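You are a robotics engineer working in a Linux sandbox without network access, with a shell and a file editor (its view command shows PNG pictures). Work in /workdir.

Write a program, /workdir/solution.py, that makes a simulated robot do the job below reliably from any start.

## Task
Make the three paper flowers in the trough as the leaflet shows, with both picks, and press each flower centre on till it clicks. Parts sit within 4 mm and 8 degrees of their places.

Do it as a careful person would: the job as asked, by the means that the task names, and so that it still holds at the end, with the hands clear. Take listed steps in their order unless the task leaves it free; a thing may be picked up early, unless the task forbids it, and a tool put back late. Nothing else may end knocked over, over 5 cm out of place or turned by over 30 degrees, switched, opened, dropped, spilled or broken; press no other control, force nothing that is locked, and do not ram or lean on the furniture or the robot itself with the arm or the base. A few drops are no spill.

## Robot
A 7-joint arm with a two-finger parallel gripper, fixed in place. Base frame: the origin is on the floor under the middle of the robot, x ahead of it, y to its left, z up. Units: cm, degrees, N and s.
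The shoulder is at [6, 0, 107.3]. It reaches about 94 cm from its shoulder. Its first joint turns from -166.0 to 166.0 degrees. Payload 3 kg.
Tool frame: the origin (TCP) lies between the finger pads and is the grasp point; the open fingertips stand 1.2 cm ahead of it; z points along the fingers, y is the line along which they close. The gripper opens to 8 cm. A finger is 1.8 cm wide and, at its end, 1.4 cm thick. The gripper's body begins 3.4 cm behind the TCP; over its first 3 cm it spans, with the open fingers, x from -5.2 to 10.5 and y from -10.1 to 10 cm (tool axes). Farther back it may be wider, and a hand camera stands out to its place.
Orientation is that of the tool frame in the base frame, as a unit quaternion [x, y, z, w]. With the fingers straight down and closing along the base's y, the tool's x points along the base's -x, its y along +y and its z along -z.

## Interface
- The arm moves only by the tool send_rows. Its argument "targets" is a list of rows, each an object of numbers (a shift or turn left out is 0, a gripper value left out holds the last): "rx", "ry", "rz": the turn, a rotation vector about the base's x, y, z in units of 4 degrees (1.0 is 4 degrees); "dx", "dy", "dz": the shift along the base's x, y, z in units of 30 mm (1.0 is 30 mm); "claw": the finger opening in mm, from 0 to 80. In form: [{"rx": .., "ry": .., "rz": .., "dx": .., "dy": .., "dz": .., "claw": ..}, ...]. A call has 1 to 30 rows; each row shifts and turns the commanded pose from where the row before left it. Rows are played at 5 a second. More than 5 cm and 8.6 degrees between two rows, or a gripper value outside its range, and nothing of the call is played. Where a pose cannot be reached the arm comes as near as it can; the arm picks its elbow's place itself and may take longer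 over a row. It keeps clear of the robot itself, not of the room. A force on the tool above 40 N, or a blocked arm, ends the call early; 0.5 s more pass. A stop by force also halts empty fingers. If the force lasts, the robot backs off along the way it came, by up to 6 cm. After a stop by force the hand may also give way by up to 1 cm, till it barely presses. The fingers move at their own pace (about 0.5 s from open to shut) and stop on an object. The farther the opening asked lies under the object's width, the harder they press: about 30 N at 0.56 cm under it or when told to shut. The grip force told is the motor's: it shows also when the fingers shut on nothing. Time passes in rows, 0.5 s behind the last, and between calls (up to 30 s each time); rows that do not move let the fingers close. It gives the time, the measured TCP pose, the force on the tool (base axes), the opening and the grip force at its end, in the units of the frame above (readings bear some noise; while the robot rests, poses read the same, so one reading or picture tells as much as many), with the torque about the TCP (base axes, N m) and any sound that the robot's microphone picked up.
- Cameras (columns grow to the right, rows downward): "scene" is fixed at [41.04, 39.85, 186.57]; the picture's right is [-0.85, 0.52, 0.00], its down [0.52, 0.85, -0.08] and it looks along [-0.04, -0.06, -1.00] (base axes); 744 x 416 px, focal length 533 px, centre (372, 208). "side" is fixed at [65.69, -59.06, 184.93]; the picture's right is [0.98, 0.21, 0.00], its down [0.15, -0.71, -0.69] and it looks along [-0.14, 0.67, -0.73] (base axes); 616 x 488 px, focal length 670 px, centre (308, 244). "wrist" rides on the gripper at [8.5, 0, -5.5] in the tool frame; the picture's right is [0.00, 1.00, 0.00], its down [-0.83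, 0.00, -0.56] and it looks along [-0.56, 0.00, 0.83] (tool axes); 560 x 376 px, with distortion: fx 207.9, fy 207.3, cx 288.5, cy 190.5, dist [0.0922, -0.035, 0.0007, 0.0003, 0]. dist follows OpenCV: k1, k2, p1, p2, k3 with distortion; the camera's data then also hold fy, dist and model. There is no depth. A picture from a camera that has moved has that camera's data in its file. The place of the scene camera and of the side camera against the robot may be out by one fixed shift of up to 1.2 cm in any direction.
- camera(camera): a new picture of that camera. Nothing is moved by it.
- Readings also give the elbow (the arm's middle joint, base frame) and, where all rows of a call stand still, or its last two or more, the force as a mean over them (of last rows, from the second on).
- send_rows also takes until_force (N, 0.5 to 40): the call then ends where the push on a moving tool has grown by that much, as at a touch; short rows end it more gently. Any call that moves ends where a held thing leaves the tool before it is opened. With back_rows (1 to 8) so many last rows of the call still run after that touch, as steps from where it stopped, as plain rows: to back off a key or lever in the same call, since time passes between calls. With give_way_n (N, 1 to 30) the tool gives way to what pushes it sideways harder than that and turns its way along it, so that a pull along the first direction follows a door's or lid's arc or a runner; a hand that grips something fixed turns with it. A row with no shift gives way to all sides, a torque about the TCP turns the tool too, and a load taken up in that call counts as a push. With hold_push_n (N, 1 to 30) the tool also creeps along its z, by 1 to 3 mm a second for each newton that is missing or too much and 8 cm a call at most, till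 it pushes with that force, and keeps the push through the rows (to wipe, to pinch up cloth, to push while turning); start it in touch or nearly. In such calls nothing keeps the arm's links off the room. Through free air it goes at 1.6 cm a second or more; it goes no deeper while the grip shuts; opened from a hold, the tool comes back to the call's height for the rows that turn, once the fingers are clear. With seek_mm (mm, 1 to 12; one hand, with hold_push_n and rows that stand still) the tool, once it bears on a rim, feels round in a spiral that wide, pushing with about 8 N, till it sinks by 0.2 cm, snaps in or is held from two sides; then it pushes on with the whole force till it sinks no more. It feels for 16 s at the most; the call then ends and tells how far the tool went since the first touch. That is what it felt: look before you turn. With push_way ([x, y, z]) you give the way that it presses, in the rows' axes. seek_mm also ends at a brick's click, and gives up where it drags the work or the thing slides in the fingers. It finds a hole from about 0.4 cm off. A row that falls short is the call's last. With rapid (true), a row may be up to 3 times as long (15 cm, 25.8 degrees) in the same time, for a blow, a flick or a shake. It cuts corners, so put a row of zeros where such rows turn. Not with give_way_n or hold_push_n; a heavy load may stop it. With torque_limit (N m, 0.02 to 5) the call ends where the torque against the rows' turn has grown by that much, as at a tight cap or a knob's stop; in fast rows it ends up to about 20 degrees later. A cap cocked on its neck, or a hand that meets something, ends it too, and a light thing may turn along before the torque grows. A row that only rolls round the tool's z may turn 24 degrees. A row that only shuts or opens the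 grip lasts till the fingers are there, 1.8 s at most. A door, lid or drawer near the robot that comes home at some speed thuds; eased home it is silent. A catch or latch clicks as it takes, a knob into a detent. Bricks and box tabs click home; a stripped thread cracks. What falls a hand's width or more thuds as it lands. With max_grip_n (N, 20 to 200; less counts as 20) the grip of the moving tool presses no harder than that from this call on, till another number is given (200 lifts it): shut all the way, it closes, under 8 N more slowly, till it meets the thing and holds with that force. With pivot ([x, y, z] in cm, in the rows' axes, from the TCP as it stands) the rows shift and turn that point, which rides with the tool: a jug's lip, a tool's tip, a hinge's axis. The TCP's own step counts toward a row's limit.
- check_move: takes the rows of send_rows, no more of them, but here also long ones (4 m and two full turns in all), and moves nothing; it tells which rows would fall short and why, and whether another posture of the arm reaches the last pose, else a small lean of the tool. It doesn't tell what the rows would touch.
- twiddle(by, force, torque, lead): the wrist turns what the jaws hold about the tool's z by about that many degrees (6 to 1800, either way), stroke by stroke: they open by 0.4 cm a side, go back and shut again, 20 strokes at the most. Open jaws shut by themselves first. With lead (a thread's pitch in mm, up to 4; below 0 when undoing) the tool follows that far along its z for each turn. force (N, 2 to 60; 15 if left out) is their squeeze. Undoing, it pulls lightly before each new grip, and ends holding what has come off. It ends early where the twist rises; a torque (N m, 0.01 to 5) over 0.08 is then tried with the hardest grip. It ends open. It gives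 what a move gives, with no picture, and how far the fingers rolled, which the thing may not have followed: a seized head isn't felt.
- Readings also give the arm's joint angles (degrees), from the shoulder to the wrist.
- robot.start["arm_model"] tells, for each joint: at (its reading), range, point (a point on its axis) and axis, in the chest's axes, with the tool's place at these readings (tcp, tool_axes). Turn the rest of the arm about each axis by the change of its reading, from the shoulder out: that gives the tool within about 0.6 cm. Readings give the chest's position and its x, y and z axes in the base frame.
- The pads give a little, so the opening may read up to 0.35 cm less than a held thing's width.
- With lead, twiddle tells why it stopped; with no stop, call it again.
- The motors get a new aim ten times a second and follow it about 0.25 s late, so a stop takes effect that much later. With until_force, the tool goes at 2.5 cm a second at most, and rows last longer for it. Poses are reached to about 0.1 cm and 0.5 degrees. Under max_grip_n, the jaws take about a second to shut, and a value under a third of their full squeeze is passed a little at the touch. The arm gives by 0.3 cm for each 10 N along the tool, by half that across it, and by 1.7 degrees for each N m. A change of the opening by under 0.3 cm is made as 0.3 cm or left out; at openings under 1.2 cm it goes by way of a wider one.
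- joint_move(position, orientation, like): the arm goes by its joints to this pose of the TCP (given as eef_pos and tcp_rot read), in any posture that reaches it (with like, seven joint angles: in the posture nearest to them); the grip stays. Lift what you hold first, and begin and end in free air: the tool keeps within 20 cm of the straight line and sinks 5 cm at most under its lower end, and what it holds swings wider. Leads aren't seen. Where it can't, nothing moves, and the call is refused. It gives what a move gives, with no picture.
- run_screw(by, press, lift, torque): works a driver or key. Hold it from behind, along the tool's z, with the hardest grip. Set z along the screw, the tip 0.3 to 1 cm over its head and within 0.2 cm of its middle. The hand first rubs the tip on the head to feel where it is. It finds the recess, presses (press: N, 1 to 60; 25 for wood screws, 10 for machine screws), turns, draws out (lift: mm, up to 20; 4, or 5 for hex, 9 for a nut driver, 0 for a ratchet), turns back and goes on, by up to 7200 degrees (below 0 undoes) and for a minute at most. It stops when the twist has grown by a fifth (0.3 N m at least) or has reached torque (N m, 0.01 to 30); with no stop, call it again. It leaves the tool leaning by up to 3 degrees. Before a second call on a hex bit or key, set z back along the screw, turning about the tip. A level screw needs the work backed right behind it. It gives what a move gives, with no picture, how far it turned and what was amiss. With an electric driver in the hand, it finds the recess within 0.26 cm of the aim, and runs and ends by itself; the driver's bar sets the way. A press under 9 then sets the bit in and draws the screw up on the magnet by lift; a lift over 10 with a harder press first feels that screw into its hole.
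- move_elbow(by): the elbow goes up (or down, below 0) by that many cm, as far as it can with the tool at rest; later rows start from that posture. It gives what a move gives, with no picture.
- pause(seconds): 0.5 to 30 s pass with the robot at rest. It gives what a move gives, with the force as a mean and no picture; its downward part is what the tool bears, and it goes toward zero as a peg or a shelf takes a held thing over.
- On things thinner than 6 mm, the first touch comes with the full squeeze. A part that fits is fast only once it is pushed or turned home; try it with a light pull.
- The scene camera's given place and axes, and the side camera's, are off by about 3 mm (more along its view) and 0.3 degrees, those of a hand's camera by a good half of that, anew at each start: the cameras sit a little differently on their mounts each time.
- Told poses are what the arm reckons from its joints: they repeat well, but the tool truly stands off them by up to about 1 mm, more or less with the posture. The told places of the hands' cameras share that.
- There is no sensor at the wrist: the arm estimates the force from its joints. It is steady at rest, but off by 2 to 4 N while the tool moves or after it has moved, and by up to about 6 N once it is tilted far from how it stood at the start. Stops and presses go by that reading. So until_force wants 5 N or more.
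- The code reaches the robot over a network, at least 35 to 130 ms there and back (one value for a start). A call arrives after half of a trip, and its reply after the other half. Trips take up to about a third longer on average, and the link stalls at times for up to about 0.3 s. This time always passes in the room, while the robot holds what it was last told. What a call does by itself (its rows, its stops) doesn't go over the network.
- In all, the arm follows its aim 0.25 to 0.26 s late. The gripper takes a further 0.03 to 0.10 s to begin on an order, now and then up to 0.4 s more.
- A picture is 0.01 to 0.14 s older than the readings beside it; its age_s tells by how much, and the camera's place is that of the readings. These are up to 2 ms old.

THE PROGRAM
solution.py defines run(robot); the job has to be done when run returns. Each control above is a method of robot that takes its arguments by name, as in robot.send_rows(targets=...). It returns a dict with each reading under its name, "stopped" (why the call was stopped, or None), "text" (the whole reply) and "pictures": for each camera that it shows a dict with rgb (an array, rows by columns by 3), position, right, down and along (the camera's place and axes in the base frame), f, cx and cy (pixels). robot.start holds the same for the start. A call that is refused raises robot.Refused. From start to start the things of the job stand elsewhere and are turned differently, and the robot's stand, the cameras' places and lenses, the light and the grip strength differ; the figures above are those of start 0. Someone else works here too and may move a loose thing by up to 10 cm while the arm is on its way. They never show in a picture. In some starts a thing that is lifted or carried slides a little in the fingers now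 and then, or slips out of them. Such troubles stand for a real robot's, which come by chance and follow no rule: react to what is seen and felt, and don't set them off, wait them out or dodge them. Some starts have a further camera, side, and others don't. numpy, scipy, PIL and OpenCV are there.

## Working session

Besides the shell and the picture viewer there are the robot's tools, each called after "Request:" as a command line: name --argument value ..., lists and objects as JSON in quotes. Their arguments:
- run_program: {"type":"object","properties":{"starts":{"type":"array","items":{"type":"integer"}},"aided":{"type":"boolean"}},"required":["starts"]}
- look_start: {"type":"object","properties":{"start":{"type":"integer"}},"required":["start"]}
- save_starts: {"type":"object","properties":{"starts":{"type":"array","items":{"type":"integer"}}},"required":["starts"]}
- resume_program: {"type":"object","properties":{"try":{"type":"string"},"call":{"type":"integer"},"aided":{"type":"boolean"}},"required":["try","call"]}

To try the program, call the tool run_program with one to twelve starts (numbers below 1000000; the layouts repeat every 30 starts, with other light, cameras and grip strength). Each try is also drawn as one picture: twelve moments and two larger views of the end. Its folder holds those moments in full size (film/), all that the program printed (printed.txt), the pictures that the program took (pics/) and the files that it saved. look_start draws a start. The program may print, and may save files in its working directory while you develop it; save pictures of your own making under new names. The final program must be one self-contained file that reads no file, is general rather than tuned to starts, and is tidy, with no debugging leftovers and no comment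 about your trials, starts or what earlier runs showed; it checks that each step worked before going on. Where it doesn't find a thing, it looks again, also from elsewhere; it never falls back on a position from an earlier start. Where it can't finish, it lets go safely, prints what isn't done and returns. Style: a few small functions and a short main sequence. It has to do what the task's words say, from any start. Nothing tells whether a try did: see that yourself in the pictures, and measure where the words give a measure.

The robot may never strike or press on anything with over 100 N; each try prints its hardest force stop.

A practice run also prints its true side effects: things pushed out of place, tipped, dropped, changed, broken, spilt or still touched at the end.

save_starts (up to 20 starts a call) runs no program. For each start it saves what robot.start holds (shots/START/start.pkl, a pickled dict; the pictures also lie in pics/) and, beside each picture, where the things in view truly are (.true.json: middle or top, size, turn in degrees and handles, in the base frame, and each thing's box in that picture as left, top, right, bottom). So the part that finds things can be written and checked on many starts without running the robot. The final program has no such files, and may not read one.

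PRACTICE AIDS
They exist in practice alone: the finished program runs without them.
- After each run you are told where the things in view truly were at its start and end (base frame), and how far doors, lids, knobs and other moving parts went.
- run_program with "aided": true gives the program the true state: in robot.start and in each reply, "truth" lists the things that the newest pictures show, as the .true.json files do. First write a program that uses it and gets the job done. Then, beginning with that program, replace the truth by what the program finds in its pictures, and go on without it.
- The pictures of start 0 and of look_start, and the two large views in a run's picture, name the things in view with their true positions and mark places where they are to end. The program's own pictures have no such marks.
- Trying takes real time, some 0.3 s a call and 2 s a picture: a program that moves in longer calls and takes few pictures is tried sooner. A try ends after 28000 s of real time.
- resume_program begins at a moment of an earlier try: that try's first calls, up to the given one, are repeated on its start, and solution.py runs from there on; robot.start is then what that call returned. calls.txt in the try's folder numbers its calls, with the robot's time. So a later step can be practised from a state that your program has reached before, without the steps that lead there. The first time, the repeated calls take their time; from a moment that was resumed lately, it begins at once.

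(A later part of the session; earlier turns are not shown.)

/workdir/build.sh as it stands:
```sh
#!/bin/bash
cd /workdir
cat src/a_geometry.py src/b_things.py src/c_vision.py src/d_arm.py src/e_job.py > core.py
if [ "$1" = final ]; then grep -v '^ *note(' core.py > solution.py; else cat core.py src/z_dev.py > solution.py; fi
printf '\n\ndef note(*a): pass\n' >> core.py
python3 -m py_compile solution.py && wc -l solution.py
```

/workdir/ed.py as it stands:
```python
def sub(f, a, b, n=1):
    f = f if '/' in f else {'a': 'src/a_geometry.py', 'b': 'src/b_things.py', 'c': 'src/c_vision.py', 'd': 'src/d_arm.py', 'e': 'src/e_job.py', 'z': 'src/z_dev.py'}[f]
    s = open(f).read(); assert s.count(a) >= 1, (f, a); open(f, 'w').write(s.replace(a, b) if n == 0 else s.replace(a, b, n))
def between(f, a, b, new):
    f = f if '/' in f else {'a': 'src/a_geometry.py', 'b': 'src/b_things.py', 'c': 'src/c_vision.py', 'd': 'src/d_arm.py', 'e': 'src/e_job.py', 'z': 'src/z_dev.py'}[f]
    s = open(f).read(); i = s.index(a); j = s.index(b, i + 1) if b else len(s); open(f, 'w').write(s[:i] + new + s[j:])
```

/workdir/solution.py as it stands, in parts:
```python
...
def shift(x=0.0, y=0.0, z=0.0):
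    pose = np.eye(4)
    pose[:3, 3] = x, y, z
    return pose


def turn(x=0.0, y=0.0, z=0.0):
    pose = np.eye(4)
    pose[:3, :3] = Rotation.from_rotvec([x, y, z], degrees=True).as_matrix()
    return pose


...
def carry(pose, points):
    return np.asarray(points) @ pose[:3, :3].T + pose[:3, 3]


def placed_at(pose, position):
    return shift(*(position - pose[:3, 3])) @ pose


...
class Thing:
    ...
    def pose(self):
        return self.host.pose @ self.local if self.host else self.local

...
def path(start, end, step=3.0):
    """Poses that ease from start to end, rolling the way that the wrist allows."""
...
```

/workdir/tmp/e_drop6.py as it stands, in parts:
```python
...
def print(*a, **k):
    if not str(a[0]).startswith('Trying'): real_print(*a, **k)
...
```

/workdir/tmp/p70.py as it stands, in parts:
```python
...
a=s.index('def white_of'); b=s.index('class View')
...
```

```bash
cd /workdir && sed -n 1,430p src/e_job.py
```

```text
# ---------------------------------------------------------------- the job

def vantage(point, height, swing=0.0):
    """An upright hand at this height, with the point in the clear part of the camera's picture."""
    heading = bearing(point[:3] - SHOULDER) + swing
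    position = carry(shift(*point[:2]) @ turn(z=heading), [8.5 - 0.45 * (height + 5.5 - TABLE), 0, height])
    out = position[:2] - SHOULDER[:2]
    height = max(height, min(norm(out) + 7, 100))
    reach = np.clip(norm(out), 32, 75 - 0.45 * max(height - 100, 0))
    return hand_at([*(SHOULDER[:2] + out * reach / norm(out)), height], heading)


def has_slipped(before, after):
    """Tells whether two poses of a part in the hand differ by more than a measurement does."""
    return norm((after - before)[:3, 3]) > 0.2 or norm(turn_of(after @ inv(before))) > 6


class Job:
    """What is known about the table, and the steps that change it."""

    def __init__(self, robot):
        self.robot, self.arm = robot, Arm(robot)
        self.trough, self.leaflet, self.racks = make_trough(), make_leaflet(), make_racks()
        self.rack_tray, self.peg_tray = make_tray(), make_tray()
        self.parts = make_parts(self.trough)
        self.done = []
        self.held = self.hold = self.first_hold = self.origin = None

    # ---- keeping clear

    def obstacles(self, near, without=()):
        things = [self.trough, self.leaflet, self.racks, self.rack_tray, self.peg_tray] + self.parts
        boxes = [carry(thing.pose, thing.solid) for thing in things if thing.local is not None and thing not in without]
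        pegs = carry(self.peg_tray.pose, PEGS[:0 if self.peg_tray in without else None])
        for part in self.parts:
            if part in without and part.local is not None:
                pegs = pegs[norm(pegs.mean(1) - part.pose[:3, 3], axis=1) > 0.7]
        boxes = np.vstack(boxes + [pegs, [TABLE_TOP - (0, 0, 0.9)]])
        return boxes[norm(near[:2].clip(boxes.min(1)[:, :2], boxes.max(1)[:, :2]) - near[:2], axis=1) < 25]

    def floors(self):
        """The table and the trays' floors, which the fingertips may come close to."""
        return np.array([TABLE_TOP] + [carry(tray.pose, FLOOR) for tray in (self.rack_tray, self.peg_tray)])

    def is_free(self, poses, margin):
        """Tells whether the open hand, with what it holds, keeps that far from everything in these poses."""
        body = bounds(hand_shape(8))
        body = np.r_[body, carry(self.hold, self.held.solid)] if self.held else body
        return all(clearance(carry(pose, body), np.r_[self.obstacles(pose[:3, 3]), self.floors()]) > margin
                   for pose in poses)

    def travel(self, pose, gap=None):
        """Goes up, across above everything, and down to the pose."""
        arm = self.arm
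        hang = 1.2 if self.held is None else max(self.hold[2, 3], 1.2)
        if norm((pose - arm.aim)[:2, 3]) + norm(turn_of(pose @ inv(arm.aim))) / 5 > 0.5:
            for height in OVER_ALL + hang + np.arange(0, 16, 3):
                start, end = (raised(stop, max(height - stop[2, 3], 0)) for stop in (arm.aim, pose))
                if self.is_free(path(start, end), 0.8):
                    break
            if start[2, 3] > arm.aim[2, 3] + 0.2:
                arm.go(start)
            arm.go(end, gap)
        if not np.allclose(arm.aim, pose, atol=0.01):
            arm.go(pose, gap)

    def unwind(self):
        """Over many moves the upper arm may roll toward its joints' ends. This turns it back, high over the table."""
        over = vantage(self.trough.pose[:3, 3], 115)
        with contextlib.suppress(Trouble):
            self.travel(over)
        self.arm.swing_to(over)
        note('UNWOUND', self.arm.reply['joint angles'])

    def keep_low(self, goal):
        """Carries a part toward the goal without rising, as far as the way is free. So it has less far to fall."""
        start = end = self.arm.aim
        for pose in path(start, raised(goal, (start - goal)[2, 3]), 2):
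            if strain(pose) > strain(start) + 1 or not self.is_free([raised(pose, z) for z in (0, 4, 8)], 1):
                break
            end = pose
        if norm((end - start)[:3, 3]) > 2:
            self.arm.go(end)

    def beside(self, hand):
        """A pose to one side of this one, as low as is safe: a picture from each of the two tells depth."""
        for height, y in itertools.product(range(0, 16, 2), (7, -7, 4, -4)):
            pose, over = raised(hand @ shift(y=y), height), raised(hand, height)
            if self.is_free(path(pose, over) + [pose, raised(pose, 4)], 1) and self.arm.reaches(pose):
                break
        return pose, over

    def room(self, stops, body, without, slack=0.0):
        """How far the hand keeps from other things, and from the floor, as it comes down to these poses.

        It is taken to stop short of them by slack, of which all but the fingertips get only a little.
        """
        swept = np.array([[carry(raised(stop, z), body) for stop in stops] for z in (min(slack, 0.25), 2, 4, 7)])
        swept[0, :, :2, :, 2] += max(slack - 0.25, 0)
        swept = swept.reshape(-1, 8, 3)
        return clearance(swept, self.obstacles(stops[0][:3, 3], without)), clearance(swept, self.floors())

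    def easiest(self, hands, gap, without, limit=12.0, slack=0.0, load=(), move=None):
        """Of these poses of the hand, the one that is easiest to reach from above: (cost, pose)."""
        best, body = (limit, None), np.array([*bounds(hand_shape(gap)), *load])
        for cost, hand in sorted(((max(strain(h), strain(raised(h, 15))), h) for h in hands), key=lambda c: c[0]):
            if cost < best[0]:
                stops = [hand] + ([] if move is None else path(hand, move @ hand))
                room, height = self.room(stops, body, without, slack)
                cost += max(1.2 - room, 0) + 40 * max(0.2 - room, 0)
                if cost < best[0] and min(room, height) > 0.05 and self.arm.reaches(hand):
                    best = cost, hand
        return best if best[1] is not None else (np.inf, None)

    def plan_release(self, part, hold, slack=0.0):
        """The hand's pose for letting the part go. Leaves and rings may slide the last of the way down the stem."""
        if tilt_of(hold) < (155 if part.kind == 'centre' else 120):
            return np.inf, None
        seat, plans = level(part.base.pose @ part.seat), []
        drops = {'leaves': np.arange(max(part.depth - 3.1 - hold[2, 3], 0), part.depth - 1.3, 0.7),
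                 'ring': (0.1, 0.55, 0.8)}
        for k, drop in enumerate(drops.get(part.kind, [0])):
            hands = [raised(seat, drop) @ spin @ inv(hold) for spin in part.spins()]
            cost, hand = self.easiest(hands, part.width_in(inv(hold)) + 0.8, (part, part.base.host and part.base),
                                      slack=slack * (part.kind != 'ring'))
            plans.append((cost + 0.5 * k, hand))
        return min(plans, key=lambda plan: plan[0])

    def plan_set_down(self, part, hold):
        """The hand's pose for putting a part on a free spot of the racks' tray, from where it is easy to take.

        A stem or a pick is laid so that a leaning hand can take it. The others are set as upright as can be.
        """
        def error(lean):
            tilt = tilt_of(hand_at((0, 0, 0), 0, lean) @ hold)
            return abs(tilt - 90) if laid else max(tilt - 10, 0)

        laid = part.base is self.trough
        lean = min(range(-43, 23), key=lambda lean: error(lean) + 0.1 * abs(lean))
        leaning, load = hand_at((0, 0, 0), 0, lean), carry(hold, part.solid)
        height = 0.7 - carry(leaning, np.vstack([*carry(hold, np.vstack(part.pieces)), hand_shape(0)[0]]))[:, 2].min()
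        spots = carry(self.racks.pose, [(x, y, height) for x in (-7, -3.5, 0, 3.5, 7) for y in (5, 8, 11)])
        hands = [hand_at(spot, heading, lean) for spot in spots for heading in range(0, 360, 20)]
        if laid:
            lying = leaning @ hold
            later = inv(leaning) @ hand_at(carry(lying, (0, 0, 5)) + (0, 0, 1.5), bearing(lying[:3, 2]), -43)
            hands = [hand for hand in hands if strain(hand @ later) < 3]
            load = np.r_[load, carry(later, bounds(hand_shape(part.span + 0.8)))]
        cost, hand = self.easiest(hands, part.width_in(inv(hold)) + 0.8, (part,), load=load)
        return cost + 10 + 5 * min(part.set_downs, 2) + 0.2 * min(max(error(lean) - 10, 0), 30), hand

    def plan_grasp(self, part):
        """The hand's pose in the part's frame with which both taking and placing it are easiest: (cost, pose)."""
        best, slack = (35.0, None), 0.5 * (tilt_of(part.pose) > 50)
        for extra, hands in part.grasps():
            gap = part.width_in(inv(part.pose) @ hands[0]) + 0.8
            cost, hand = self.easiest(hands, gap, (part,), min(best[0] - extra - 0.3, 16), slack)
            if hand is not None:
                placing = self.plan_release(part, inv(hand) @ part.pose)[0]
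                if placing == np.inf and part.kind in WHEN_LYING:
                    placing = self.plan_set_down(part, inv(hand) @ part.pose)[0]
                best = min(best, (extra + cost + placing, hand), key=lambda plan: plan[0])
        note('plan', part, best)
        return (np.inf, None) if best[1] is None else (best[0], inv(part.pose) @ best[1])

    # ---- finding things

    def look_at(self, point, height, swing=0.0):
        if abs(self.arm.reply['joint angles'][2]) > 65 and not self.held:
            self.unwind()
        poses = [vantage(point, z, swing) for z in range(height, 126, 2)]
        free = (pose for pose in poses if self.is_free([pose, raised(pose, 4), raised(pose, 8)], 1))
        self.travel(next(free, poses[-1]), None if self.held else 8)
        return self.arm.look()

    def mask(self, view, things):
        """The pixels that these things cover, as far as it is known where they are."""
        covered = [view.silhouette(thing.solid, thing.pose) for thing in things if thing.local is not None]
        return grown(np.any(covered + [view.hidden], axis=0), 1)

    def read_table(self, view):
        """Finds both trays and the trough in one picture; tells whether all are there."""
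        trays = sorted(find_trays(view), key=lambda pose: -max(self.rack_match(view, pose)[0], 0))
        if len(trays) != 2:
            return False
        for tray, pose in zip((self.rack_tray, self.peg_tray), trays):
            tray.put(pose)
            tray.home = pose[:3, 3]
        middle, trays = (trays[0] + trays[1])[:3, 3] / 2, [(self.rack_tray.pieces, pose) for pose in trays]
        ignore = np.any([view.silhouette(*tray) for tray in trays], axis=0)
        rests = [shift(z=TABLE) @ turn(z=angle) for angle in range(0, 360, 15)]
        self.trough.put(find(view, self.trough, rests, middle, 16, FLAT, ignore)[1])
        note('table', self, view) if self.trough.local is not None else 0
        return self.trough.local is not None

    def rack_match(self, view, tray):
        return max((slide(view, self.racks, tray @ turn(z=angle), 1) for angle in (0, 180)), key=lambda match: match[0])

    def survey(self):
        """Looks over the table, which lies under the scene camera, from high up."""
        scene = self.robot.start['pictures']['scene']
        middle = np.array(scene['position']) + np.multiply(scene['along'], scene['position'][2] - TABLE)
        for reach, swing, height in (38, 0, 113), (38, 0, 122), (48, 0, 120), (40, 15, 120), (40, -15, 120):
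            heading = bearing(middle - SHOULDER) + swing
            pose = hand_at(carry(shift(*SHOULDER[:2]) @ turn(z=heading), (reach, 0, height)), heading)
            self.arm.swing_to(pose)
            self.arm.go(pose, 8)
            error, share = mount_error(self.arm.look(), self.arm.gap)
            self.arm.mount_error += error * (share > 0.5)
            if self.read_table(self.arm.look()):
                self.find_leaflet()
                return self.find_trough()
        raise Trouble('the trays and the trough were not all found')

    def find_leaflet(self):
        """It stands behind the trays, and the hand has to keep clear of it."""
        middle = (self.rack_tray.pose + self.peg_tray.pose)[:3, 3] / 2
        away = bearing(middle - SHOULDER)
        point = middle + carry(turn(z=away), (20, 0, 0))
        rests = [shift(z=TABLE) @ turn(z=away - angle) @ turn(x=59.3) for angle in range(50, 131, 8)]
        for height, swing in (104, 0), (106, -30), (106, 30), (112, 0):
            view = self.look_at(point, height, swing)
            ignore = self.mask(view, [self.trough, self.racks])
            score, pose = find(view, self.leaflet, rests, point, 30, FLAT, ignore)
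            note('leaflet', self, view, score, pose)
            if score > 0.45:
                return self.leaflet.put(pose)
        raise Trouble('the leaflet was not found')

    def find_trough(self):
        """Looks at the trough from close by. Once its holes are filled, it is taken to face the same way as before."""
        trough = self.trough
        for height, swing in (97, 0), (104, 0), (100, 35), (100, -35):
            view = self.look_at(trough.pose[:3, 3], height, swing)
            angles = range(-60, 61, 12) if self.done else range(0, 360, 15)
            rests = [placed_at(trough.pose @ turn(z=angle), [0, 0, TABLE]) for angle in angles]
            rough = find(view, trough, rests, trough.pose[:3, 3], 18, FLAT, self.mask(view, [self.leaflet]))[1]
            fits = [fit(trough, pose @ shift(x) @ turn(z=flip), [view], FLAT) for pose in (trough.pose, rough)
                    for x in (-1, 0, 1) for flip in ((0,) if self.done else (0, 180)) if pose is not None]
            score, pose, share = max(((merit(view, trough, *result), *result) for result in fits), key=lambda m: m[0])
            note('trough', self, view, score, pose)
            note('share', round(share, 2))
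            if score > 0.25 - 0.008 * len(self.done) or share > 0.7:
                return trough.put(level(pose))
        raise Trouble('the trough was not found')

    def find_in_racks(self, swing):
        """Sees which picks and stems stand where in the racks."""
        view = self.look_at(self.rack_tray.pose[:3, 3], 101, swing)
        trays = [pose for pose in find_trays(view) if norm((pose - self.rack_tray.pose)[:3, 3]) < 20]
        pose, share = fit(self.racks, self.rack_match(view, (trays + [self.rack_tray.pose])[0])[1], [view], FLAT)
        note('racks', self, view, share, pose)
        if share < 0.5:
            raise Trouble('the racks were not found')
        self.racks.put(level(pose))
        self.rack_tray.put(level(pose))
        for part in self.loose(*self.racks.places):
            matches = [slide(view, part, self.racks.pose @ place, 0.2) for place in self.racks.places[part.kind]]
            k = np.argmax([score for score, _ in matches])
            note('found', part, view, matches[k][0], matches[k][1])
            part.put(self.racks.pose @ self.racks.places[part.kind][k] if matches[k][0] > 0.12 else None)
        return view

    def find_on_pegs(self, swing):
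        """Sees where the leaves and the petal rings are."""
        view = self.look_at(self.peg_tray.pose[:3, 3], 98, swing)
        for pose in find_trays(view):
            if norm((pose - self.peg_tray.pose)[:3, 3]) < 20:
                self.peg_tray.put(pose)
        ignore = ~view.silhouette(self.peg_tray.pieces, raised(self.peg_tray.pose, 0.5))
        ignore = ~grown(~ignore, 4) | self.mask(view, [self.trough] + self.done)
        pegs = carry(self.peg_tray.pose, PEGS.mean(1))
        for part in self.loose('leaves', 'ring'):
            rests = [shift(z=PEG_TOP) @ turn(z=angle) for angle in range(0, 360 // part.turns, 12)]
            score, pose = find(view, part, rests, self.peg_tray.pose[:3, 3], 22, FLAT, ignore)
            note('found', part, view, score, pose)
            on_peg = score > 0.3 and norm(pegs - pose[:3, 3], axis=1).min() < 1.5
            part.put(level(pose) if on_peg else None)
            ignore |= self.mask(view, [part]) if part.kind == 'leaves' else False

    def two_views(self, part, point, height, masked):
        """Pictures of a point from two sides. After a search in vain for the part, other sides are chosen."""
        views = [self.look_at(point, height, swing + (0, 30, -15)[part.searches % 3]) for swing in (-35, 35)]
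        return [view.hiding(self.mask(view, masked)) for view in views]

    def find_astray(self, part, point, masked):
        """Looks for a part that stands or lies free near this point, from above and then from close by."""
        views = self.two_views(part, point, 95, masked)
        for other in [part] if part.kind in ('leaves', 'ring') else {part, *self.loose('centre')}:
            score, pose = locate(other, views, point, 22)
            note('found', other, views[0], score, pose)
            if score > (0.1 if other is part else 0.3):
                other.put(pose)
        if part.local is not None:
            self.confirm(part, self.two_views(part, carry(part.pose, part.middle), 83, masked))

    def confirm(self, part, views):
        """Keeps the part's pose, and tells which way up it is, only if these close pictures show it clearly."""
        pose, rests, (tilt, favour, enough, clear) = part.pose, [part.pose, part.pose @ turn(180)], (10, 0, 0.5, 0.15)
        if part.kind == 'centre':
            closer = locate(part, views, carry(pose, part.middle), 3)[1]
            pose = pose if closer is None else closer
            rests, (tilt, favour, enough, clear) = sum(part.rests(), []), (1, 0.12, 0.61, 0.25)
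        middle, ease = carry(pose, part.middle), 0.02 * min(part.searches, 4)
        poses = [shift(*(middle - carry(rest, part.middle))) @ rest for rest in rests] + [pose]
        pose, share = best_fit(part, poses, views, (0.5, 0.5, 0.5, tilt, tilt, 10), 1, favour, frame=shift(*middle))
        note('close', part, views[-1], share, pose)
        part.put(None)
        if share > enough - ease and max(merit(view, part, pose, share) for view in views) > clear - ease:
            self.put_loose(part, pose)

    def put_loose(self, part, pose):
        """Takes a measured pose. Nearly upright counts as upright about the grip, and nothing lies under a floor."""
        if tilt_of(pose) < 8:
            pose = placed_at(level(pose), carry(pose, part.grip[:3, 3]) - level(pose)[:3, :3] @ part.grip[:3, 3])
        part.put(raised(pose, max(self.sunk(part, pose), 0)), part.host)

    def sunk(self, part, pose):
        """How far the part's lowest point lies under the table or the tray's floor."""
        points = carry(pose, np.vstack(part.pieces))
        low = points[points[:, 2].argmin()]
        return (TRAY_FLOOR if self.rack_tray.holds(low) or self.peg_tray.holds(low) else TABLE) - low[2]

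    def loose(self, *kinds):
        return [part for part in self.parts if part.kind in (kinds or [part.kind]) and part not in self.done]

    def find_in_flowers(self, part):
        """Looks for a lost part on the petals and the stems' tips, and in its own place; tells whether it is there."""
        seat = part.base.pose @ part.seat
        if part.base.host:
            near = carry(part.base.pose, (0, 0, part.base.size[2] - 2.5))
            alike = [other for other in self.done if other.colours == part.colours]
            score, pose = locate(part, self.two_views(part, near, 93, alike + [self.leaflet]), near, 10, caught=True)
            note('caught', part.name, round(score, 2), pose is not None and (carry(pose, part.middle), tilt_of(pose)))
            if score > 0.35 and norm((pose - seat)[:3, 3]) > 0.45:
                part.put(pose)
                return True
        part.put(seat, part.base)
        if self.measure(part, 0.5) == np.inf:
            part.put(None)
        return part.local is not None

    def search(self, part, at_home):
        """Looks for the part where the kit keeps it; failing that, all over the table and in the flowers."""
        start = self.rack_tray.pose[:3, 3] if part.last_place is None else part.last_place
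        part.put(None)
        if part.taken and start[2] > TABLE + 6 and self.find_in_flowers(part):
            return
        for swing in 0, 35:
            part.put(None)
            self.find_on_pegs(swing) if part.kind in ('leaves', 'ring') else self.find_in_racks(swing)
            if part.kind == 'centre' or not at_home:
                break
            if part.local is not None:
                return
        part.put(None)
        racks, trough, pegs = (thing.pose[:3, 3] for thing in (self.racks, self.trough, self.peg_tray))
        points = [(racks + trough) / 2, trough, (pegs + trough) / 2, pegs]
        points += list(carry(self.racks.pose, [(x, y, 0) for x in (-11, 11) for y in (-15, 9)]))
        twins = [other for other in self.parts if other.name == part.name and other is not part]
        masked = [self.leaflet] + self.done + twins
        for more in [self.trough, self.racks], []:
            for point in sorted([start] + points, key=lambda point: norm(point - start)):
                self.find_astray(part, point, masked + more)
                if part.local is not None:
                    return
            if part.taken and self.find_in_flowers(part):
                return
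        part.searches += 1
        raise Trouble(f'the {part.name} was not found')

    # ---- taking and placing

    def grip(self, part, grasp):
        """Looks at the part from the side and from just above, goes down to it and closes the jaws."""
        arm, views, lying, part.width = self.arm, [], tilt_of(part.pose) > 50, part.width_in(grasp)
        hand, above = raised(part.pose @ grasp, 4), -9 if lying else {'pick': 2.5, 'stem': 5.2}.get(part.kind, -9)
        aside, over = self.beside(hand)
        self.travel(aside, part.width + 0.8 + 1.5 * (part.kind in ('stem', 'leaves')))
        for stops in (), (over, hand):
            for stop in stops:
                arm.go(stop)
            views.append(arm.look())
            pose, share = fit_resting(part, part.pose, views, (0.4, 0.4, 0.2 if stops else 0.01, 1, 1, 5), above=above)
            note('close', part, views[-1], share, pose)
            if share >= 0.35 and seen_share(views[-1], part, pose, above) >= 0.25:
                self.put_loose(part, pose)
            elif stops or not lying:
                raise Trouble(f'the {part.name} is no longer where it was')
        hand = part.pose @ grasp
        arm.go(raised(hand, 2), part.width + 0.8)
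        arm.go(raised(hand, 0.5 * lying), step=1, until_force=12)
        arm.settle(raised(hand, 0.5 * lying))
        if lying:
            arm.play(path(arm.aim, raised(hand, -0.25 * (part.kind == 'pick')), 0.08), until_force=5)
        self.close_on(part)

    def close_on(self, part):
        """A hard grip would crack a ring, so the jaws close a little farther each time, until its petals are felt."""
        arm, gap = self.arm, part.width - 0.02
        if part.kind != 'ring':
            return arm.jaws(part.width - 1.2, 30 if part.kind == 'centre' else 20)
        for k in range(22):
            arm.jaws(gap)
            force = arm.reply['gripper_force']
            arm.jaws(max(arm.gap, gap - 0.18))
            if force + arm.reply['gripper_force'] > 1.4 - 10 * min(part.width - arm.gap, 0.06):
                return
            gap = np.clip(arm.gap - 0.02, gap - 0.03, gap - 0.005)
            arm.jaws(part.width + 0.5 + 0.11 * (k % 4))
        raise Trouble(f'the {part.name} was not felt')

    def draw_tray(self, part, limit):
        """Draws the part's tray a little from its place, by the rim, if that brings the grasp's cost under limit."""
        tray = min(self.rack_tray, self.peg_tray, key=lambda tray: norm((tray.pose - part.pose)[:3, 3]))
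        arm, start = self.arm, tray.pose
        riders = {thing: thing.pose for thing in [tray, self.racks] + self.loose() if thing.local is not None
                  and not thing.host and tray.holds(thing.pose[:3, 3])}
        hands = [start @ spin @ hand_at((x, 15.2, 1.75), heading)
                 for spin in tray.spins() for x in (0, -7, 7) for heading in (0, 180)]
        hand = self.easiest(hands, 2.2, [tray])[1]
        for angle in (180, 140, -140, 90, -90) if hand is not None else ():
            place = tray.home + carry(turn(z=bearing(tray.home - SHOULDER) + angle), (3.8, 0, 0))
            move = shift(*(place - start[:3, 3])[:2])
            for thing, pose in riders.items():
                thing.put(move @ pose)
            room = clearance(carry(raised(tray.pose, 0.5), tray.solid), self.obstacles(place, riders))
            note('draw', angle, round(room, 1))
            if room > 0.3 and self.easiest([move @ hand], 2.2, riders)[0] < 12 and self.plan_grasp(part)[0] < limit:
                self.travel(raised(hand, 1), 2.2)
```

```bash
cd /workdir && sed -n 431,860p src/e_job.py; cat src/z_dev.py
```

```text
                arm.play(path(arm.aim, raised(hand, -0.3), 0.1), until_force=5)
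                arm.play([raised(arm.aim, 0.1)])
                arm.jaws(0)
                arm.go(move @ arm.aim, step=0.4)
                arm.jaws(2.2)
                arm.go(raised(arm.aim, 4), step=1)
                return True
        for thing, pose in riders.items():
            thing.put(pose)
        return False

    def push_leaflet(self, part):
        """Pushes the leaflet back a little, at its foot, if the hand can then get at the part."""
        arm, start = self.arm, self.leaflet.pose
        back, side = bearing(start[:3, 1]), carry(inv(start), part.pose[:3, 3])[0]
        hands = [hand_at(carry(start, (x * np.sign(side), 1.5, 1.8)), back + heading, lean)
                 for x in (16, 13, 10) for heading, lean in ((0, 12), (0, 22), (180, -35))]
        hand, move = self.easiest(hands, 0, ())[1], shift(*carry(turn(z=back), (4, 0, 0)))
        self.leaflet.put(move @ start)
        if hand is None or self.plan_grasp(part)[1] is None:
            self.leaflet.put(start)
            return False
        self.travel(raised(hand, 2), 0)
        arm.go(hand, step=1, until_force=12)
        arm.play(path(arm.aim, move @ hand, 0.3), until_force=15)
        arm.go(raised(hand, 2), step=1)
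        self.find_leaflet()
        return True

    def drag_moves(self, part):
        """Moves for a hemmed-in part, the best first: short ones to where it is clear, long ones into the open."""
        def sweep(move):
            stops = np.linspace(0, move[:3, 3], int(norm(move[:3, 3]) / 2.1) + 2)[1:]
            return clearance(np.vstack([carry(shift(*stop), solid) for stop in stops]), around)

        def openness(move):
            post = box((-0.1, 0.1), (-0.1, 0.1), (3, 9)) + carry(move, middle)
            return min(clearance(post[None], tall), 11) + min(sweep(move), 2)

        middle, solid = carry(part.pose, part.middle), carry(raised(part.pose, 0.6), part.solid)
        around = self.obstacles(middle, [part])[:-1]
        tall = around[around[:, :, 2].max(1) > TABLE + 3]
        short, long = ([shift(*carry(self.racks.pose @ turn(z=angle), (way, 0, 0))[:2] - self.racks.pose[:2, 3])
                        for way in ways for angle in range(0, 360, step)] for ways, step in (((4, 2.5), 30), ((5, 8, 12), 15)))
        long = [move for move in long if self.rack_tray.holds(carry(move, middle)) and sweep(move) > 0.15]
        return sorted(long, key=openness)[::-1], sorted(short, key=sweep)[::-1][:8]

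    def plan_drag(self, part):
        """The pose of the shut fingertips on the part, and their move."""
        start, core = part.pose, carry(part.pose, part.pieces[0])
        flat, body = level(start) if part.kind in ('leaves', 'ring') else start, bounds(hand_shape(0))
        hands = [hand_at((*core.mean(0)[:2], core[:, 2].max()), heading, lean) @ shift(-0.92 * np.sign(lean), y, -1.15)
                 for heading in range(0, 360, 10) for lean in (0, 12, 22, -25, -35, -43) for y in (0, 0.6, -0.6)]
        hands = [hand for hand in hands if strain(hand) < 16 and min(self.room([hand], body, [part])) > 0.05]
        options = []
        for extra, moves in zip((4, 0), self.drag_moves(part)):
            pairs = ((self.easiest(hands, 0, [part], 16, move=move)[1], move) for move in moves)
            for k, (hand, move) in enumerate(itertools.islice((pair for pair in pairs if pair[0] is not None), 8 - extra)):
                part.put(raised(move @ flat, self.sunk(part, move @ flat)))
                options.append((self.plan_grasp(part)[0] + k + extra, hand, move))
                part.put(start)
        if not options:
            raise Trouble(f'no room to take the {part.name}')
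        return min(options, key=lambda option: option[0])[1:]

    def drag(self, part):
        """Draws a part that the jaws cannot get round to a better spot, with the shut fingertips pressed on it."""
        arm, (hand, move) = self.arm, self.plan_drag(part)
        self.travel(raised(hand, 3), 0)
        arm.go(raised(hand, 1), step=1, until_force=12)
        arm.play(path(arm.aim, raised(hand, -1.2), 0.1), until_force=5)
        arm.play([raised(arm.aim, -0.15)])
        arm.play(path(arm.aim, move @ arm.aim, 0.3), until_force=12)
        arm.go(raised(arm.aim, 4), step=1)
        part.taken = True

    def tip_over(self, part):
        """Pushes over a ring or a pick that is on edge, so that it lies face up; tells whether it did."""
        pose = part.pose
        if part.kind == 'ring' and 55 < tilt_of(pose) < 110:
            point, way = raised(pose, 1.2) @ shift(*part.middle), -pose[:3, 2]
        elif part.kind == 'pick' and abs(pose[2, 0]) > 0.6:
            point, way = pose @ shift(z=4.6), pose[:3, 1] * np.sign(pose[:3, 1] @ self.racks.pose[:3, 1])
        else:
            return False
        start = point[:3, 3] + carry(turn(z=bearing(way)), (-2.5, 0, 1.15))
        move = shift(*carry(turn(z=bearing(way)), (3, 0, 0)))
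        hands = [hand_at(start, bearing(way) + heading) for heading in range(0, 360, 90)]
        hand = self.easiest(hands, 0, [part], move=move)[1]
        if hand is not None:
            self.travel(hand, 0)
            self.arm.play(path(hand, move @ hand, 0.15), until_force=6)
            self.arm.go(raised(self.arm.aim, 4), step=1)
        return hand is not None

    def take(self, part, grasp):
        """Grips the part and sees how it sits in the hand, while its height is still known; then lifts it."""
        arm = self.arm
        part.put(part.pose)
        self.grip(part, grasp)
        self.held, self.hold, self.origin = part, inv(arm.pose) @ part.pose, arm.aim
        self.hold[1, 3], part.taken, part.offset = inv(grasp)[1, 3], True, 0.0
        part.put(None)
        hold, share = best_fit(part, [shift(x) @ self.hold for x in (0, 0.3, -0.3)], [arm.look().from_tool()],
                               (0.1, 0.04, 0.005, 1, 0.3, 3), 0.6, frame=np.eye(4), reaches=CLOSE,
                               above=2.5 if part.base is self.trough else -9)
        note('rest', part, share, hold, self.hold)
        if share > 0.6:
            # Seen edge-on in the hand, a flat part is measured less well than it was from above.
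            doubt = np.clip((self.hold - hold)[0, 3], -0.2, 0.2) * (0.55 if part.kind in ('leaves', 'ring') else 0)
            self.hold = shift(doubt) @ hold
        self.first_hold = self.hold
        if arm.gap < part.width - 0.7:
            raise Trouble(f'the jaws missed the {part.name}')
        arm.go(raised(arm.aim, 3.7), step=0.8)

    def see_held(self, view):
        """Measures how the part sits in the hand, where it may slide down or swivel between the pads."""
        part = self.held
        pads = shift(*carry(self.first_hold, (0, 0, part.size[2]))) if part.kind == 'ring' else shift(z=0.6)
        swivels = {'centre': (0,), 'ring': (0, 10, -10, 20, -20, 33, -33)}.get(part.kind, (0, 10, -10, 20, -20))
        rolls = (0, 8, -8, 16, -16) if part.kind == 'pick' else (0,)
        holds = [pads @ turn(x, y) @ inv(pads) @ self.first_hold for y in swivels for x in rolls]
        holds += [self.first_hold @ turn(z=spin) for spin in (12, -12, 24, -24) if part.kind == 'leaves']
        holds = [raised(hold, z) for z in (0, 0.3, 0.6, -0.3) for hold in holds]
        hold, share = best_fit(part, holds, [view.from_tool()], (0.005, 0.04, 0.2, 2, 3 if any(swivels) else 0.3, 3),
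                               0.6, 0.15, frame=pads, reaches=CLOSE)
        note('held', part, view, share, hold, self.hold)
        if share < 0.4 or self.arm.gap < max(part.width - 0.7, 0.3):
            raise Trouble(f'the {part.name} is not in the hand')
        self.hold, part.last_place = hold, carry(view.tool, hold[:3, 3])
        if has_slipped(self.first_hold, hold):
            self.first_hold = hold

    def see_base(self, part, views):
        """Measures where the trough is, and how the stem that takes the part leans; tells whether both were seen."""
        poses = [view.tool @ self.hold if self.held else part.pose for view in views]
        views = [view.hiding(view.silhouette(part.pieces, pose)) for view, pose in zip(views, poses)]
        covers = [np.any([view.silhouette(p.pieces, p.pose) for p in self.done] + [view.hidden], 0) for view in views]
        bare = [view.hiding(cover) for view, cover in zip(views, covers)]
        pose, share = fit_resting(self.trough, raised(self.trough.pose, TABLE - self.trough.pose[2, 3]), bare,
                                  (0.3, 0.3, 0.1, 0.1, 0.1, 2), (8, 5, 3, 2) if self.trough.marks else (3, 2))
        note('base', self.trough, views[-1], share, pose)
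        if share < 0.4 or seen_share(bare[-1], self.trough, pose) < 0.3:
            return False
        self.trough.put(level(pose))
        return self.see_stem(part.base, views) if part.base.host else True

    def see_stem(self, stem, views):
        """Measures how a stem leans in its hole, by its bare end or by its top ring, whichever is clearer."""
        upright, worn = self.trough.pose @ stem.seat, [part for part in self.done if part.base is stem]
        bare = max([4] + [part.seat[2, 3] + part.size[2] for part in worn]) - 0.2
        fits = [fit(stem, upright, views, (0.02, 0.02, 0.01, 1.5, 1.5, 0.01), above=bare, reaches=CLOSE)]
        for ring in worn[1:][-1:]:
            guide = Thing(ring.name, ring.colours, [carry(ring.local, piece) for piece in ring.pieces], 1)
            fits.append(fit(guide, upright, views, (0.02, 0.02, 0.1, 1.5, 1.5, 4), reaches=CLOSE))
        pose, share = max(fits, key=lambda result: result[1])
        note('stem', stem, views[-1], share, pose)
        stem.put(upright @ turn(*turn_of(inv(upright) @ pose)[:2]), self.trough)
        return share > 0.25

    def mouth(self, part):
        """The part's pose where it begins to go into the trough or onto its stem."""
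        return placed_at(self.trough.pose @ part.seat, carry(part.base.pose @ part.seat, (0, 0, part.depth)))

    def line_up(self, part, release, gap):
        """Brings the held part to gap above its place, by looks from the side and from above; gives the way down."""
        arm = self.arm
        self.keep_low(release)
        spin = level(inv(level(part.base.pose @ part.seat)) @ release @ self.hold)
        spin = placed_at(spin, np.zeros(3))
        way = gap + self.mouth(part)[2, 3] - (release @ self.hold)[2, 3]
        for _ in range(3):
            above = raised(self.mouth(part) @ spin, gap) @ inv(self.hold)
            aside = raised(above, max(OVER_ALL - self.mouth(part)[2, 3] - gap, 0)) @ shift(y=6)
            aside = min(aside, aside @ shift(y=-12), key=lambda pose: norm(pose[:3, 3] - SHOULDER))
            self.travel(aside if tilt_of(aside) > 150 else vantage(self.trough.pose[:3, 3], 98))
            views = [arm.look()]
            self.see_held(views[0])
            if self.see_base(part, views):
                break
            self.find_trough()
        else:
            raise Trouble(f'the place of the {part.name} was not seen')
        self.travel(raised(self.mouth(part) @ spin, gap) @ inv(self.hold))
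        arm.settle(arm.aim)
        for _ in range(5):
            views[1:] = [arm.look()]
            self.see_held(views[1])
            if not self.see_base(part, views):
                self.find_trough()
                raise Trouble(f'the place of the {part.name} was lost from sight')
            now, goal = views[1].tool @ self.hold, raised(self.mouth(part) @ spin, gap)
            miss, twist = (goal - now)[:3, 3], turn_of(goal @ inv(now))
            note('miss', miss, twist)
            if norm(miss[:2]) < 0.04 and norm(twist) < 2:
                break
            arm.settle((goal @ inv(now) if norm(twist) > 2 else shift(*miss)) @ arm.aim)
        else:
            miss[:] = 0
        return shift(*miss) @ arm.aim, way

    def put_in(self, part, release):
        """Lowers the part into its place and lets go. After a miss it aims off along the camera's view."""
        arm = self.arm
        gap = 2.5 if part.kind == 'ring' else 1.0
        start, way = self.line_up(part, release, gap)
        if part.offset:
            start = shift(*carry(turn(z=heading_of(start)), (part.offset, 0, 0))) @ start
            arm.settle(start)
        if part.kind == 'ring':
            self.thread(part, raised(start, -gap))
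            arm.go(raised(start, -way), step=0.4)
        elif not arm.play(path(arm.aim, raised(start, -way), 0.4), until_force=6):
            if start[2, 3] - arm.pose[2, 3] < min(way - 0.4, gap + 0.7):
                arm.go(start, step=1)
                part.offset = next(part.offsets)
                raise Trouble(f'the {part.name} did not go in')
            arm.play([raised(arm.aim, 0.2)])
        part.put(part.base.pose @ part.seat, part.base)
        self.let_go(part)

    def thread(self, ring, touch):
        """Eases a ring over its stem's tip. If it meets the tip, it swivels toward it in the light grip."""
        hold = self.hold
        for depth in 0.2, 0.45:
            self.arm.go(raised(touch, -depth), step=0.4)
            self.see_held(self.arm.look())
            if has_slipped(hold, self.hold):
                ring.offset -= np.clip(turn_of(self.hold @ inv(hold))[1] / 100, -0.1, 0.1)
                raise Trouble(f'the {ring.name} did not go on')

    def set_down(self, part):
        """Puts the part on a free spot, to take it anew."""
        hand = self.plan_set_down(part, self.hold)[1]
        if hand is None:
            raise Trouble(f'no room to place the {part.name}')
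        self.keep_low(hand)
        self.travel(raised(hand, 2))
        self.arm.play(path(self.arm.aim, hand, 0.3), until_force=6)
        part.put(self.arm.pose @ self.hold)
        part.set_downs += 1
        self.let_go(part)

    def let_go(self, part):
        """Opens the jaws and lifts the hand. A petal or a leaf may cling to a pad, so they open wide where they can."""
        arm, self.held = self.arm, None
        arm.jaws(part.width + 0.8)
        for gap in part.width + np.array((2.4, 1.6) if part.kind in ('leaves', 'ring') else ()):
            if self.easiest([arm.aim], gap, (part, part.base), 99, 0.25)[1] is not None:
                arm.jaws(gap)
                break
        arm.go(raised(arm.aim, 3), step=1)

    def press_home(self, part):
        """Presses a centre on with the shut fingertips. In a grip it would slide, and they would meet the petals."""
        arm, top = self.arm, carry(part.pose, (0, 0, part.size[2] + 1.5))
        hands = [hand_at(top, heading, lean) for heading in range(0, 360, 15) for lean in (0, 10)]
        hand = self.easiest(hands, 0, (part, part.base))[1]
        if hand is None:
            raise Trouble(f'no room to press the {part.name}')
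        self.travel(raised(hand, 2))
        arm.go(raised(hand, 2), 0)
        arm.settle(hand)
        while not arm.clicked and arm.reply['contact_force'][2] < 33 and hand[2, 3] - arm.pose[2, 3] < 1:
            arm.play([raised(arm.aim, -0.3)])
        arm.play(path(arm.aim, raised(hand, 2), 0.5))
        if not arm.clicked:
            raise Trouble(f'the {part.name} did not click')

    def measure(self, part, enough=0.35):
        """Looks at a part that has been set, and notes how far it is turned; gives its height over its seat."""
        results, above = [], 2.5 if part.base is self.trough else -9
        for swing in 0, 40, -40:
            view = self.look_at(part.pose[:3, 3], 93, swing)
            self.see_base(part, [view])
            if part.kind == 'leaves':
                view = view.hiding(view.silhouette(part.base.pieces[1:], part.base.pose))
            seat, spins = part.base.pose @ part.seat, (0, 12, -12, 24, -24) if part.turns else (0,)
            poses = [seat @ shift(z=z) @ turn(z=spin) for spin in spins for z in np.arange(0, part.depth, 0.6)]
            pose, share = best_fit(part, poses, [view], (0.05, 0.05, 0.2, 2, 2, 6), 0.6, above=above)
            note('check', part, view, share, pose)
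            if share > enough + 0.1 * (swing == 0):
                height = (pose - seat)[2, 3]
                results.append((share + 0.15 * (height < 0.3), pose, seat, height))
                if height < 0.3:
                    break
        if not results:
            return np.inf
        _, pose, seat, height = max(results, key=lambda result: result[0])
        period = 360 / (part.turns or 1e9)
        part.angle = (bearing((inv(seat) @ pose)[:2, 0]) + period / 2) % period - period / 2
        part.put(pose if height > 0.3 else level(seat) @ turn(z=part.angle), part.base)
        return height

    def flower_angle(self, stem):
        """How far a flower is turned as a whole. Its large ring shows how it has turned since the last look."""
        leaves, large, small = [part for part in self.done if part.base is stem]
        before = large.angle
        self.measure(large)
        for part in leaves, small:
            part.angle += large.angle - before
        return (max(leaves.angle, large.angle, small.angle) + min(leaves.angle, large.angle, small.angle)) / 2

    def turn_back(self, part, angle):
        """Turns a part on its seat. Leaves are turned by their stem, which is loose in the trough."""
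        handle = part.base if part.kind == 'leaves' else part
        hands = [level(handle.pose) @ spin @ handle.grip @ hand_at((0, 0, 0.25 * (part.kind == 'centre')), side)
                 for spin in handle.spins() for side in (90, -90)]
        hand = self.easiest(hands, handle.width + 0.8, (part, part.base))[1]
        if hand is None:
            raise Trouble(f'no room to turn the {part.name}')
        self.grip(handle, inv(level(handle.pose)) @ hand)
        axis = shift(*carry(handle.pose, (0, 0, handle.grip[2, 3])))
        self.arm.play([axis @ turn(z=a) @ inv(axis) @ self.arm.aim for a in np.linspace(0, angle, 8)])
        self.let_go(handle)

    def check(self, part):
        """Sees that the part sits in its place, and straightens it. Pressing a centre on may turn its flower."""
        for _ in range(4):
            height = 0 if part.kind == 'centre' else self.measure(part)
            if height == np.inf:
                part.put(None)
                raise Trouble(f'the {part.name} is not in its place')
            if height > 0.3:
                raise Trouble(f'the {part.name} is not down')
            angle = self.flower_angle(part.base) if part.kind == 'centre' else part.angle
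            note('sits', part.name, round(height, 2), round(angle, 1))
            if abs(angle) < {'pick': 90, 'ring': 4, 'centre': 3.5}.get(part.kind, 2.5):
                return
            with contextlib.suppress(Trouble):
                self.turn_back(part, -angle)
        print(f'Not done well: the {part.name} may be turned')

    def recover(self, part):
        """Before a new attempt: keeps the part if it is seen in the hand, or clinging to a pad, and lifts the hand."""
        arm = self.arm
        try:
            if part.taken and part.local is None and not self.held:
                self.held = part
                arm.jaws(part.width + 0.1)
                self.see_held(arm.look())
                self.close_on(part)
            if self.held:
                self.see_held(arm.look())
        except Trouble:
            self.let_go(part)
        if arm.stuck and abs(arm.reply['joint angles'][2]) > 45:
            self.unwind()
        arm.stuck = False
        arm.go(raised(arm.aim, max(OVER_ALL + 4 - arm.aim[2, 3], 0)), step=1.5)

    def is_set(self, part):
        """Tells whether the part is taken to be down on its seat. A centre must have clicked."""
        return self.arm.clicked if part.kind == 'centre' else part.host and (part.local - part.seat)[2, 3] <= 0.3

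    def fetch(self, part):
        """Takes the part into the hand, or else makes room for that; tells whether it is held."""
        if self.tip_over(part):
            return False
        cost, grasp = self.plan_grasp(part)
        fellows = [other for other in self.loose(part.kind) if other.local is not None and not other.taken]
        if grasp is None and part.taken and part.base is self.trough and fellows:
            self.mount(fellows[0])
            return False
        if cost > 10 + 25 * part.taken and self.draw_tray(part, cost - 4):
            return False
        if grasp is not None and part.misses < 2:
            part.misses += part.taken
            self.take(part, grasp)
        elif grasp is not None or not self.push_leaflet(part):
            self.drag(part)
        part.misses = 0
        return self.held is not None

    def fix(self, part):
        """Puts the held part in its place, or else sets it down for a better grip; tells whether it is in place."""
        release = self.plan_release(part, self.hold, 0.25)[1]
        if release is None:
            self.set_down(part)
            return False
        self.put_in(part, release)
        if part.kind == 'centre' and not self.arm.clicked:
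            self.press_home(part)
        return True

    def mount(self, part):
        """One step of the leaflet."""
        self.arm.clicked = False
        for attempt in range(13):
            try:
                if attempt:
                    self.recover(part)
                if not (self.held or part.host):
                    self.search(part, at_home=attempt % 3 < 2 and not part.taken)
                if self.is_set(part) or (self.held or self.fetch(part)) and self.fix(part):
                    self.check(part)
                    break
            except Trouble as trouble:
                print(f'Trying again: {trouble}')
                note('TROUBLE', trouble)
        else:
            raise Trouble(f'the {part.name} could not be set')
        self.done.append(part)
        if part.base is self.trough:
            marks = self.trough.marks
            marks.pop(np.argmin([norm(mark.mean(0)[:2] - part.seat[:2, 3]) for mark in marks]))

    def withdraw(self):
        """Takes a held part back to where it came from, and lifts the hand clear."""
        if self.held:
            self.travel(raised(self.origin, 4))
            self.arm.play(path(self.arm.aim, self.origin, 0.5), until_force=6)
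            self.let_go(self.held)
        self.arm.go(raised(self.arm.aim, max(102 - self.arm.aim[2, 3], 0)))


def run(robot):
    job = Job(robot)
    try:
        job.survey()
        while job.loose():
            job.mount(job.loose()[0])
    except Exception as trouble:
        note('CRASH', __import__('traceback').format_exc())
        print(f'Not done ({trouble}):', ', '.join(part.name for part in job.parts if part not in job.done))
    try:
        job.withdraw()
    except Exception as trouble:
        print(f'The hand may not be clear: {trouble}')


# ---- development only
import time, pickle
np.set_printoptions(suppress=True, linewidth=200, precision=2)
CAP = 400
LOG = open('log.txt', 'w'); STATE = dict(n=0, calls=0, pics=0, job=None, truth=[])
def say(*a): print(*a, file=LOG, flush=True)
def brief(p): return 'None' if p is None else f'{p[:3, 3]} yaw {bearing(p[:3, 0]):.1f} tilt {tilt_of(p):.1f}'
def picture(name, view, items, crop=True):
    im = cv2.resize(np.uint8((view.rgb * 200).clip(0, 255))[..., ::-1], None, fx=2, fy=2, interpolation=cv2.INTER_CUBIC).copy()
    for thing, pose in items:
        if pose is None: continue
        for pcs in [thing.pieces] + ([thing.marks] if thing.marks else []):
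            for u in view.project(outline(view, pcs, pose, -9)[0]) * 2 + .5: cv2.circle(im, (int(round(u[0])), int(round(u[1]))), 0, (0, 0, 255), -1)
    cv2.imwrite(f"d{STATE['pics']:03d}_{name}.jpg", im, [cv2.IMWRITE_JPEG_QUALITY, 88])
def truth_of(thing, pose):
    key = {'ring': 'petal', 'leaves': 'leaf', 'racks': 'zz'}.get(thing.name.split()[-1], thing.name.split()[-1])
    if pose is None: return ''
    mid = carry(pose, thing.middle)
    c = [t for t in STATE['truth'] if key in t['name']]
    if not c: return ''
    t = min(c, key=lambda t: norm(np.array(t['centre']) - mid))
    if norm(np.array(t['centre']) - mid) > 3: return ''
    k = 360 / thing.turns if thing.turns else 1e-6
    return f"| err {mid - t['centre']} yaw {(bearing(pose[:3, 0]) - t['yaw'] + k / 2) % k - k / 2:.1f} true tilt {t['tilt']}"
def note(what, *a):
    if what == 'rows':
        arm, n, gap, opt = a; r = arm.reply
        extra = [l[:110] for l in r['text'].split('\n') if not l.startswith(('clock', 'eef', 'tcp', 'contact', 'torque', 'finger_gap', 'gripper_f', 'joint', 'elbow', 'chest', 'mean'))]
        say(f"    #{STATE['calls']} t{r['clock']:.0f} n{n} {arm.pose[:3, 3]} h{heading_of(arm.pose):.0f} j{r['joint angles'][2]:.0f} e{(arm.pose - arm.aim)[:3, 3]} F{r['contact_force']} gap {r['finger_gap']} {r['gripper_force']}", *extra, *[r['joint angles']] * any('reach' in e for e in extra))
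    elif what == 'look': pass
    elif what == 'tray':
        if a[0] < .7: say('tray', f'{a[0]:.2f}', brief(a[1]))
    elif what == 'plan': say(f"#{STATE['calls']} PLAN", a[0].name, f'{a[1][0]:.2f}', None if a[1][1] is None else f'heading {heading_of(a[1][1]):.0f} lean {180 - tilt_of(a[1][1]):.0f}')
    elif what == 'table':
        j, v = a; T = [j.trough, j.rack_tray, j.peg_tray]
        picture('table', v, [(t, t.pose) for t in T]); say('table', *[brief(t.pose) for t in T], j.arm.mount_error)
    elif what in ('trough', 'racks', 'leaflet'):
        j, v, s, p = a; t = getattr(j, what); say(f" p{STATE['pics']}", what, f'{s:.2f}', brief(p), truth_of(t, p))
        if what != 'racks' or s < .6: picture(what, v, [(t, p)])
    elif what in ('found', 'close', 'base', 'stem', 'check'):
        t, v, s, p = a; say(f" p{STATE['pics']}", what, t.name, f'{s:.2f}', brief(p), truth_of(t, p))
        j = STATE['job']
        if what in ('base', 'stem'): picture('place', v.hiding(v.hidden & False), [(t, p)] + ([(j.trough, j.trough.pose)] if what == 'stem' else []) + ([(j.held, v.tool @ j.hold)] if j.held else []))
        elif what != 'found' or t.kind == 'centre': picture(what + '_' + t.name.replace(' ', '_'), v, [(t, p)])
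    elif what == 'rest': say(f" p{STATE['pics']}", 'rest', a[0].name, f'{a[1]:.2f}', a[2][:3, 3], 'change', (a[2] - a[3])[:3, 3], truth_of(a[0], STATE['job'].arm.pose @ a[2]))
    elif what == 'held':
        t, v, s, h, old = a; say(f" p{STATE['pics']}", 'held', t.name, f'{s:.2f}', h[:3, 3], 'change', (h - old)[:3, 3], turn_of(h @ inv(old)), truth_of(t, v.tool @ h))
        picture('held', v, [(t, v.tool @ h)])
    else: say(what, *a)
class Spy:
    def __init__(s, robot): s.r, s.start, s.Refused = robot, robot.start, robot.Refused
    def __getattr__(s, name):
        def call(**k):
            if STATE['pics'] > CAP and name == 'camera': raise s.Refused('too many pictures')
            r = getattr(s.r, name)(**k); STATE['calls'] += 1; STATE['pics'] += name == 'camera'
            if r.get('truth'): STATE['truth'] = r['truth']
            return r
        return call
real_run, real_init = run, Job.__init__
def init(s, robot): real_init(s, robot); STATE['job'] = s
Job.__init__ = init
def run(robot):
    t = time.process_time()
    real_run(Spy(robot))
    print('calls', STATE['calls'], 'pics', STATE['pics'], 'cpu', round(time.process_time() - t), 'done', len(STATE['job'].done))
```

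```bash
cd /workdir && cat > tmp/p78.py <<'EOF'
import sys; sys.path.insert(0, '/workdir')
from ed import sub
sub('e', """        short, long = ([shift(*carry(self.racks.pose @ turn(z=angle), (way, 0, 0))[:2] - self.racks.pose[:2, 3])
                        for way in ways for angle in range(0, 360, step)] for ways, step in (((4, 2.5), 30), ((5, 8, 12), 15)))
""", """        along = placed_at(self.racks.pose, np.zeros(3))
        short, long = ([shift(*carry(along @ turn(z=angle), (way, 0, 0))[:2]) for way in ways
                        for angle in range(0, 360, step)] for ways, step in (((4, 2.5), 30), ((5, 8, 12), 15)))
""")
sub('e', """            for k, (hand, move) in enumerate(itertools.islice((pair for pair in pairs if pair[0] is not None), 8 - extra)):
""", """            possible = (pair for pair in pairs if pair[0] is not None)
            for k, (hand, move) in enumerate(itertools.islice(possible, 8 - extra)):
""")
EOF
python3 tmp/p78.py && ./build.sh final && awk 'length>120 {print FILENAME": "FNR": "length}' solution.py
cat > tmp/unused.py <<'EOF'
import ast, re, collections
src = open('/workdir/solution.py').read()
tree = ast.parse(src)
words = collections.Counter(re.findall(r'\w+', src))
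for node in ast.walk(tree):
    if isinstance(node, (ast.FunctionDef, ast.ClassDef)) and words[node.name] < 2:
        print('unused def', node.name)
    if isinstance(node, ast.FunctionDef):
        stores = {n.id for n in ast.walk(node) if isinstance(n, ast.Name) and isinstance(n.ctx, ast.Store)} | {a.arg for a in node.args.args}
        loads = {n.id for n in ast.walk(node) if isinstance(n, ast.Name) and isinstance(n.ctx, ast.Load)}
        for s in stores - loads - {'_', 'self'}: print('unused local', node.name, s)
for node in tree.body:
    if isinstance(node, ast.Assign):
        for n in ast.walk(node):
            if isinstance(n, ast.Name) and isinstance(n.ctx, ast.Store) and words[n.id] < 2: print('unused global', n.id)
attrs = collections.Counter(n.attr for n in ast.walk(tree) if isinstance(n, ast.Attribute) and isinstance(n.ctx, ast.Load))
for n in ast.walk(tree):
    if isinstance(n, ast.Attribute) and isinstance(n.ctx, ast.Store) and not attrs[n.attr]: print('unused attr', n.attr)
EOF
python3 tmp/unused.py; grep -n "note\b" solution.py; ./build.sh; rm -rf src_v78; cp -r src src_v78
```

```text
1524 solution.py
unused def run
1616 solution.py
```

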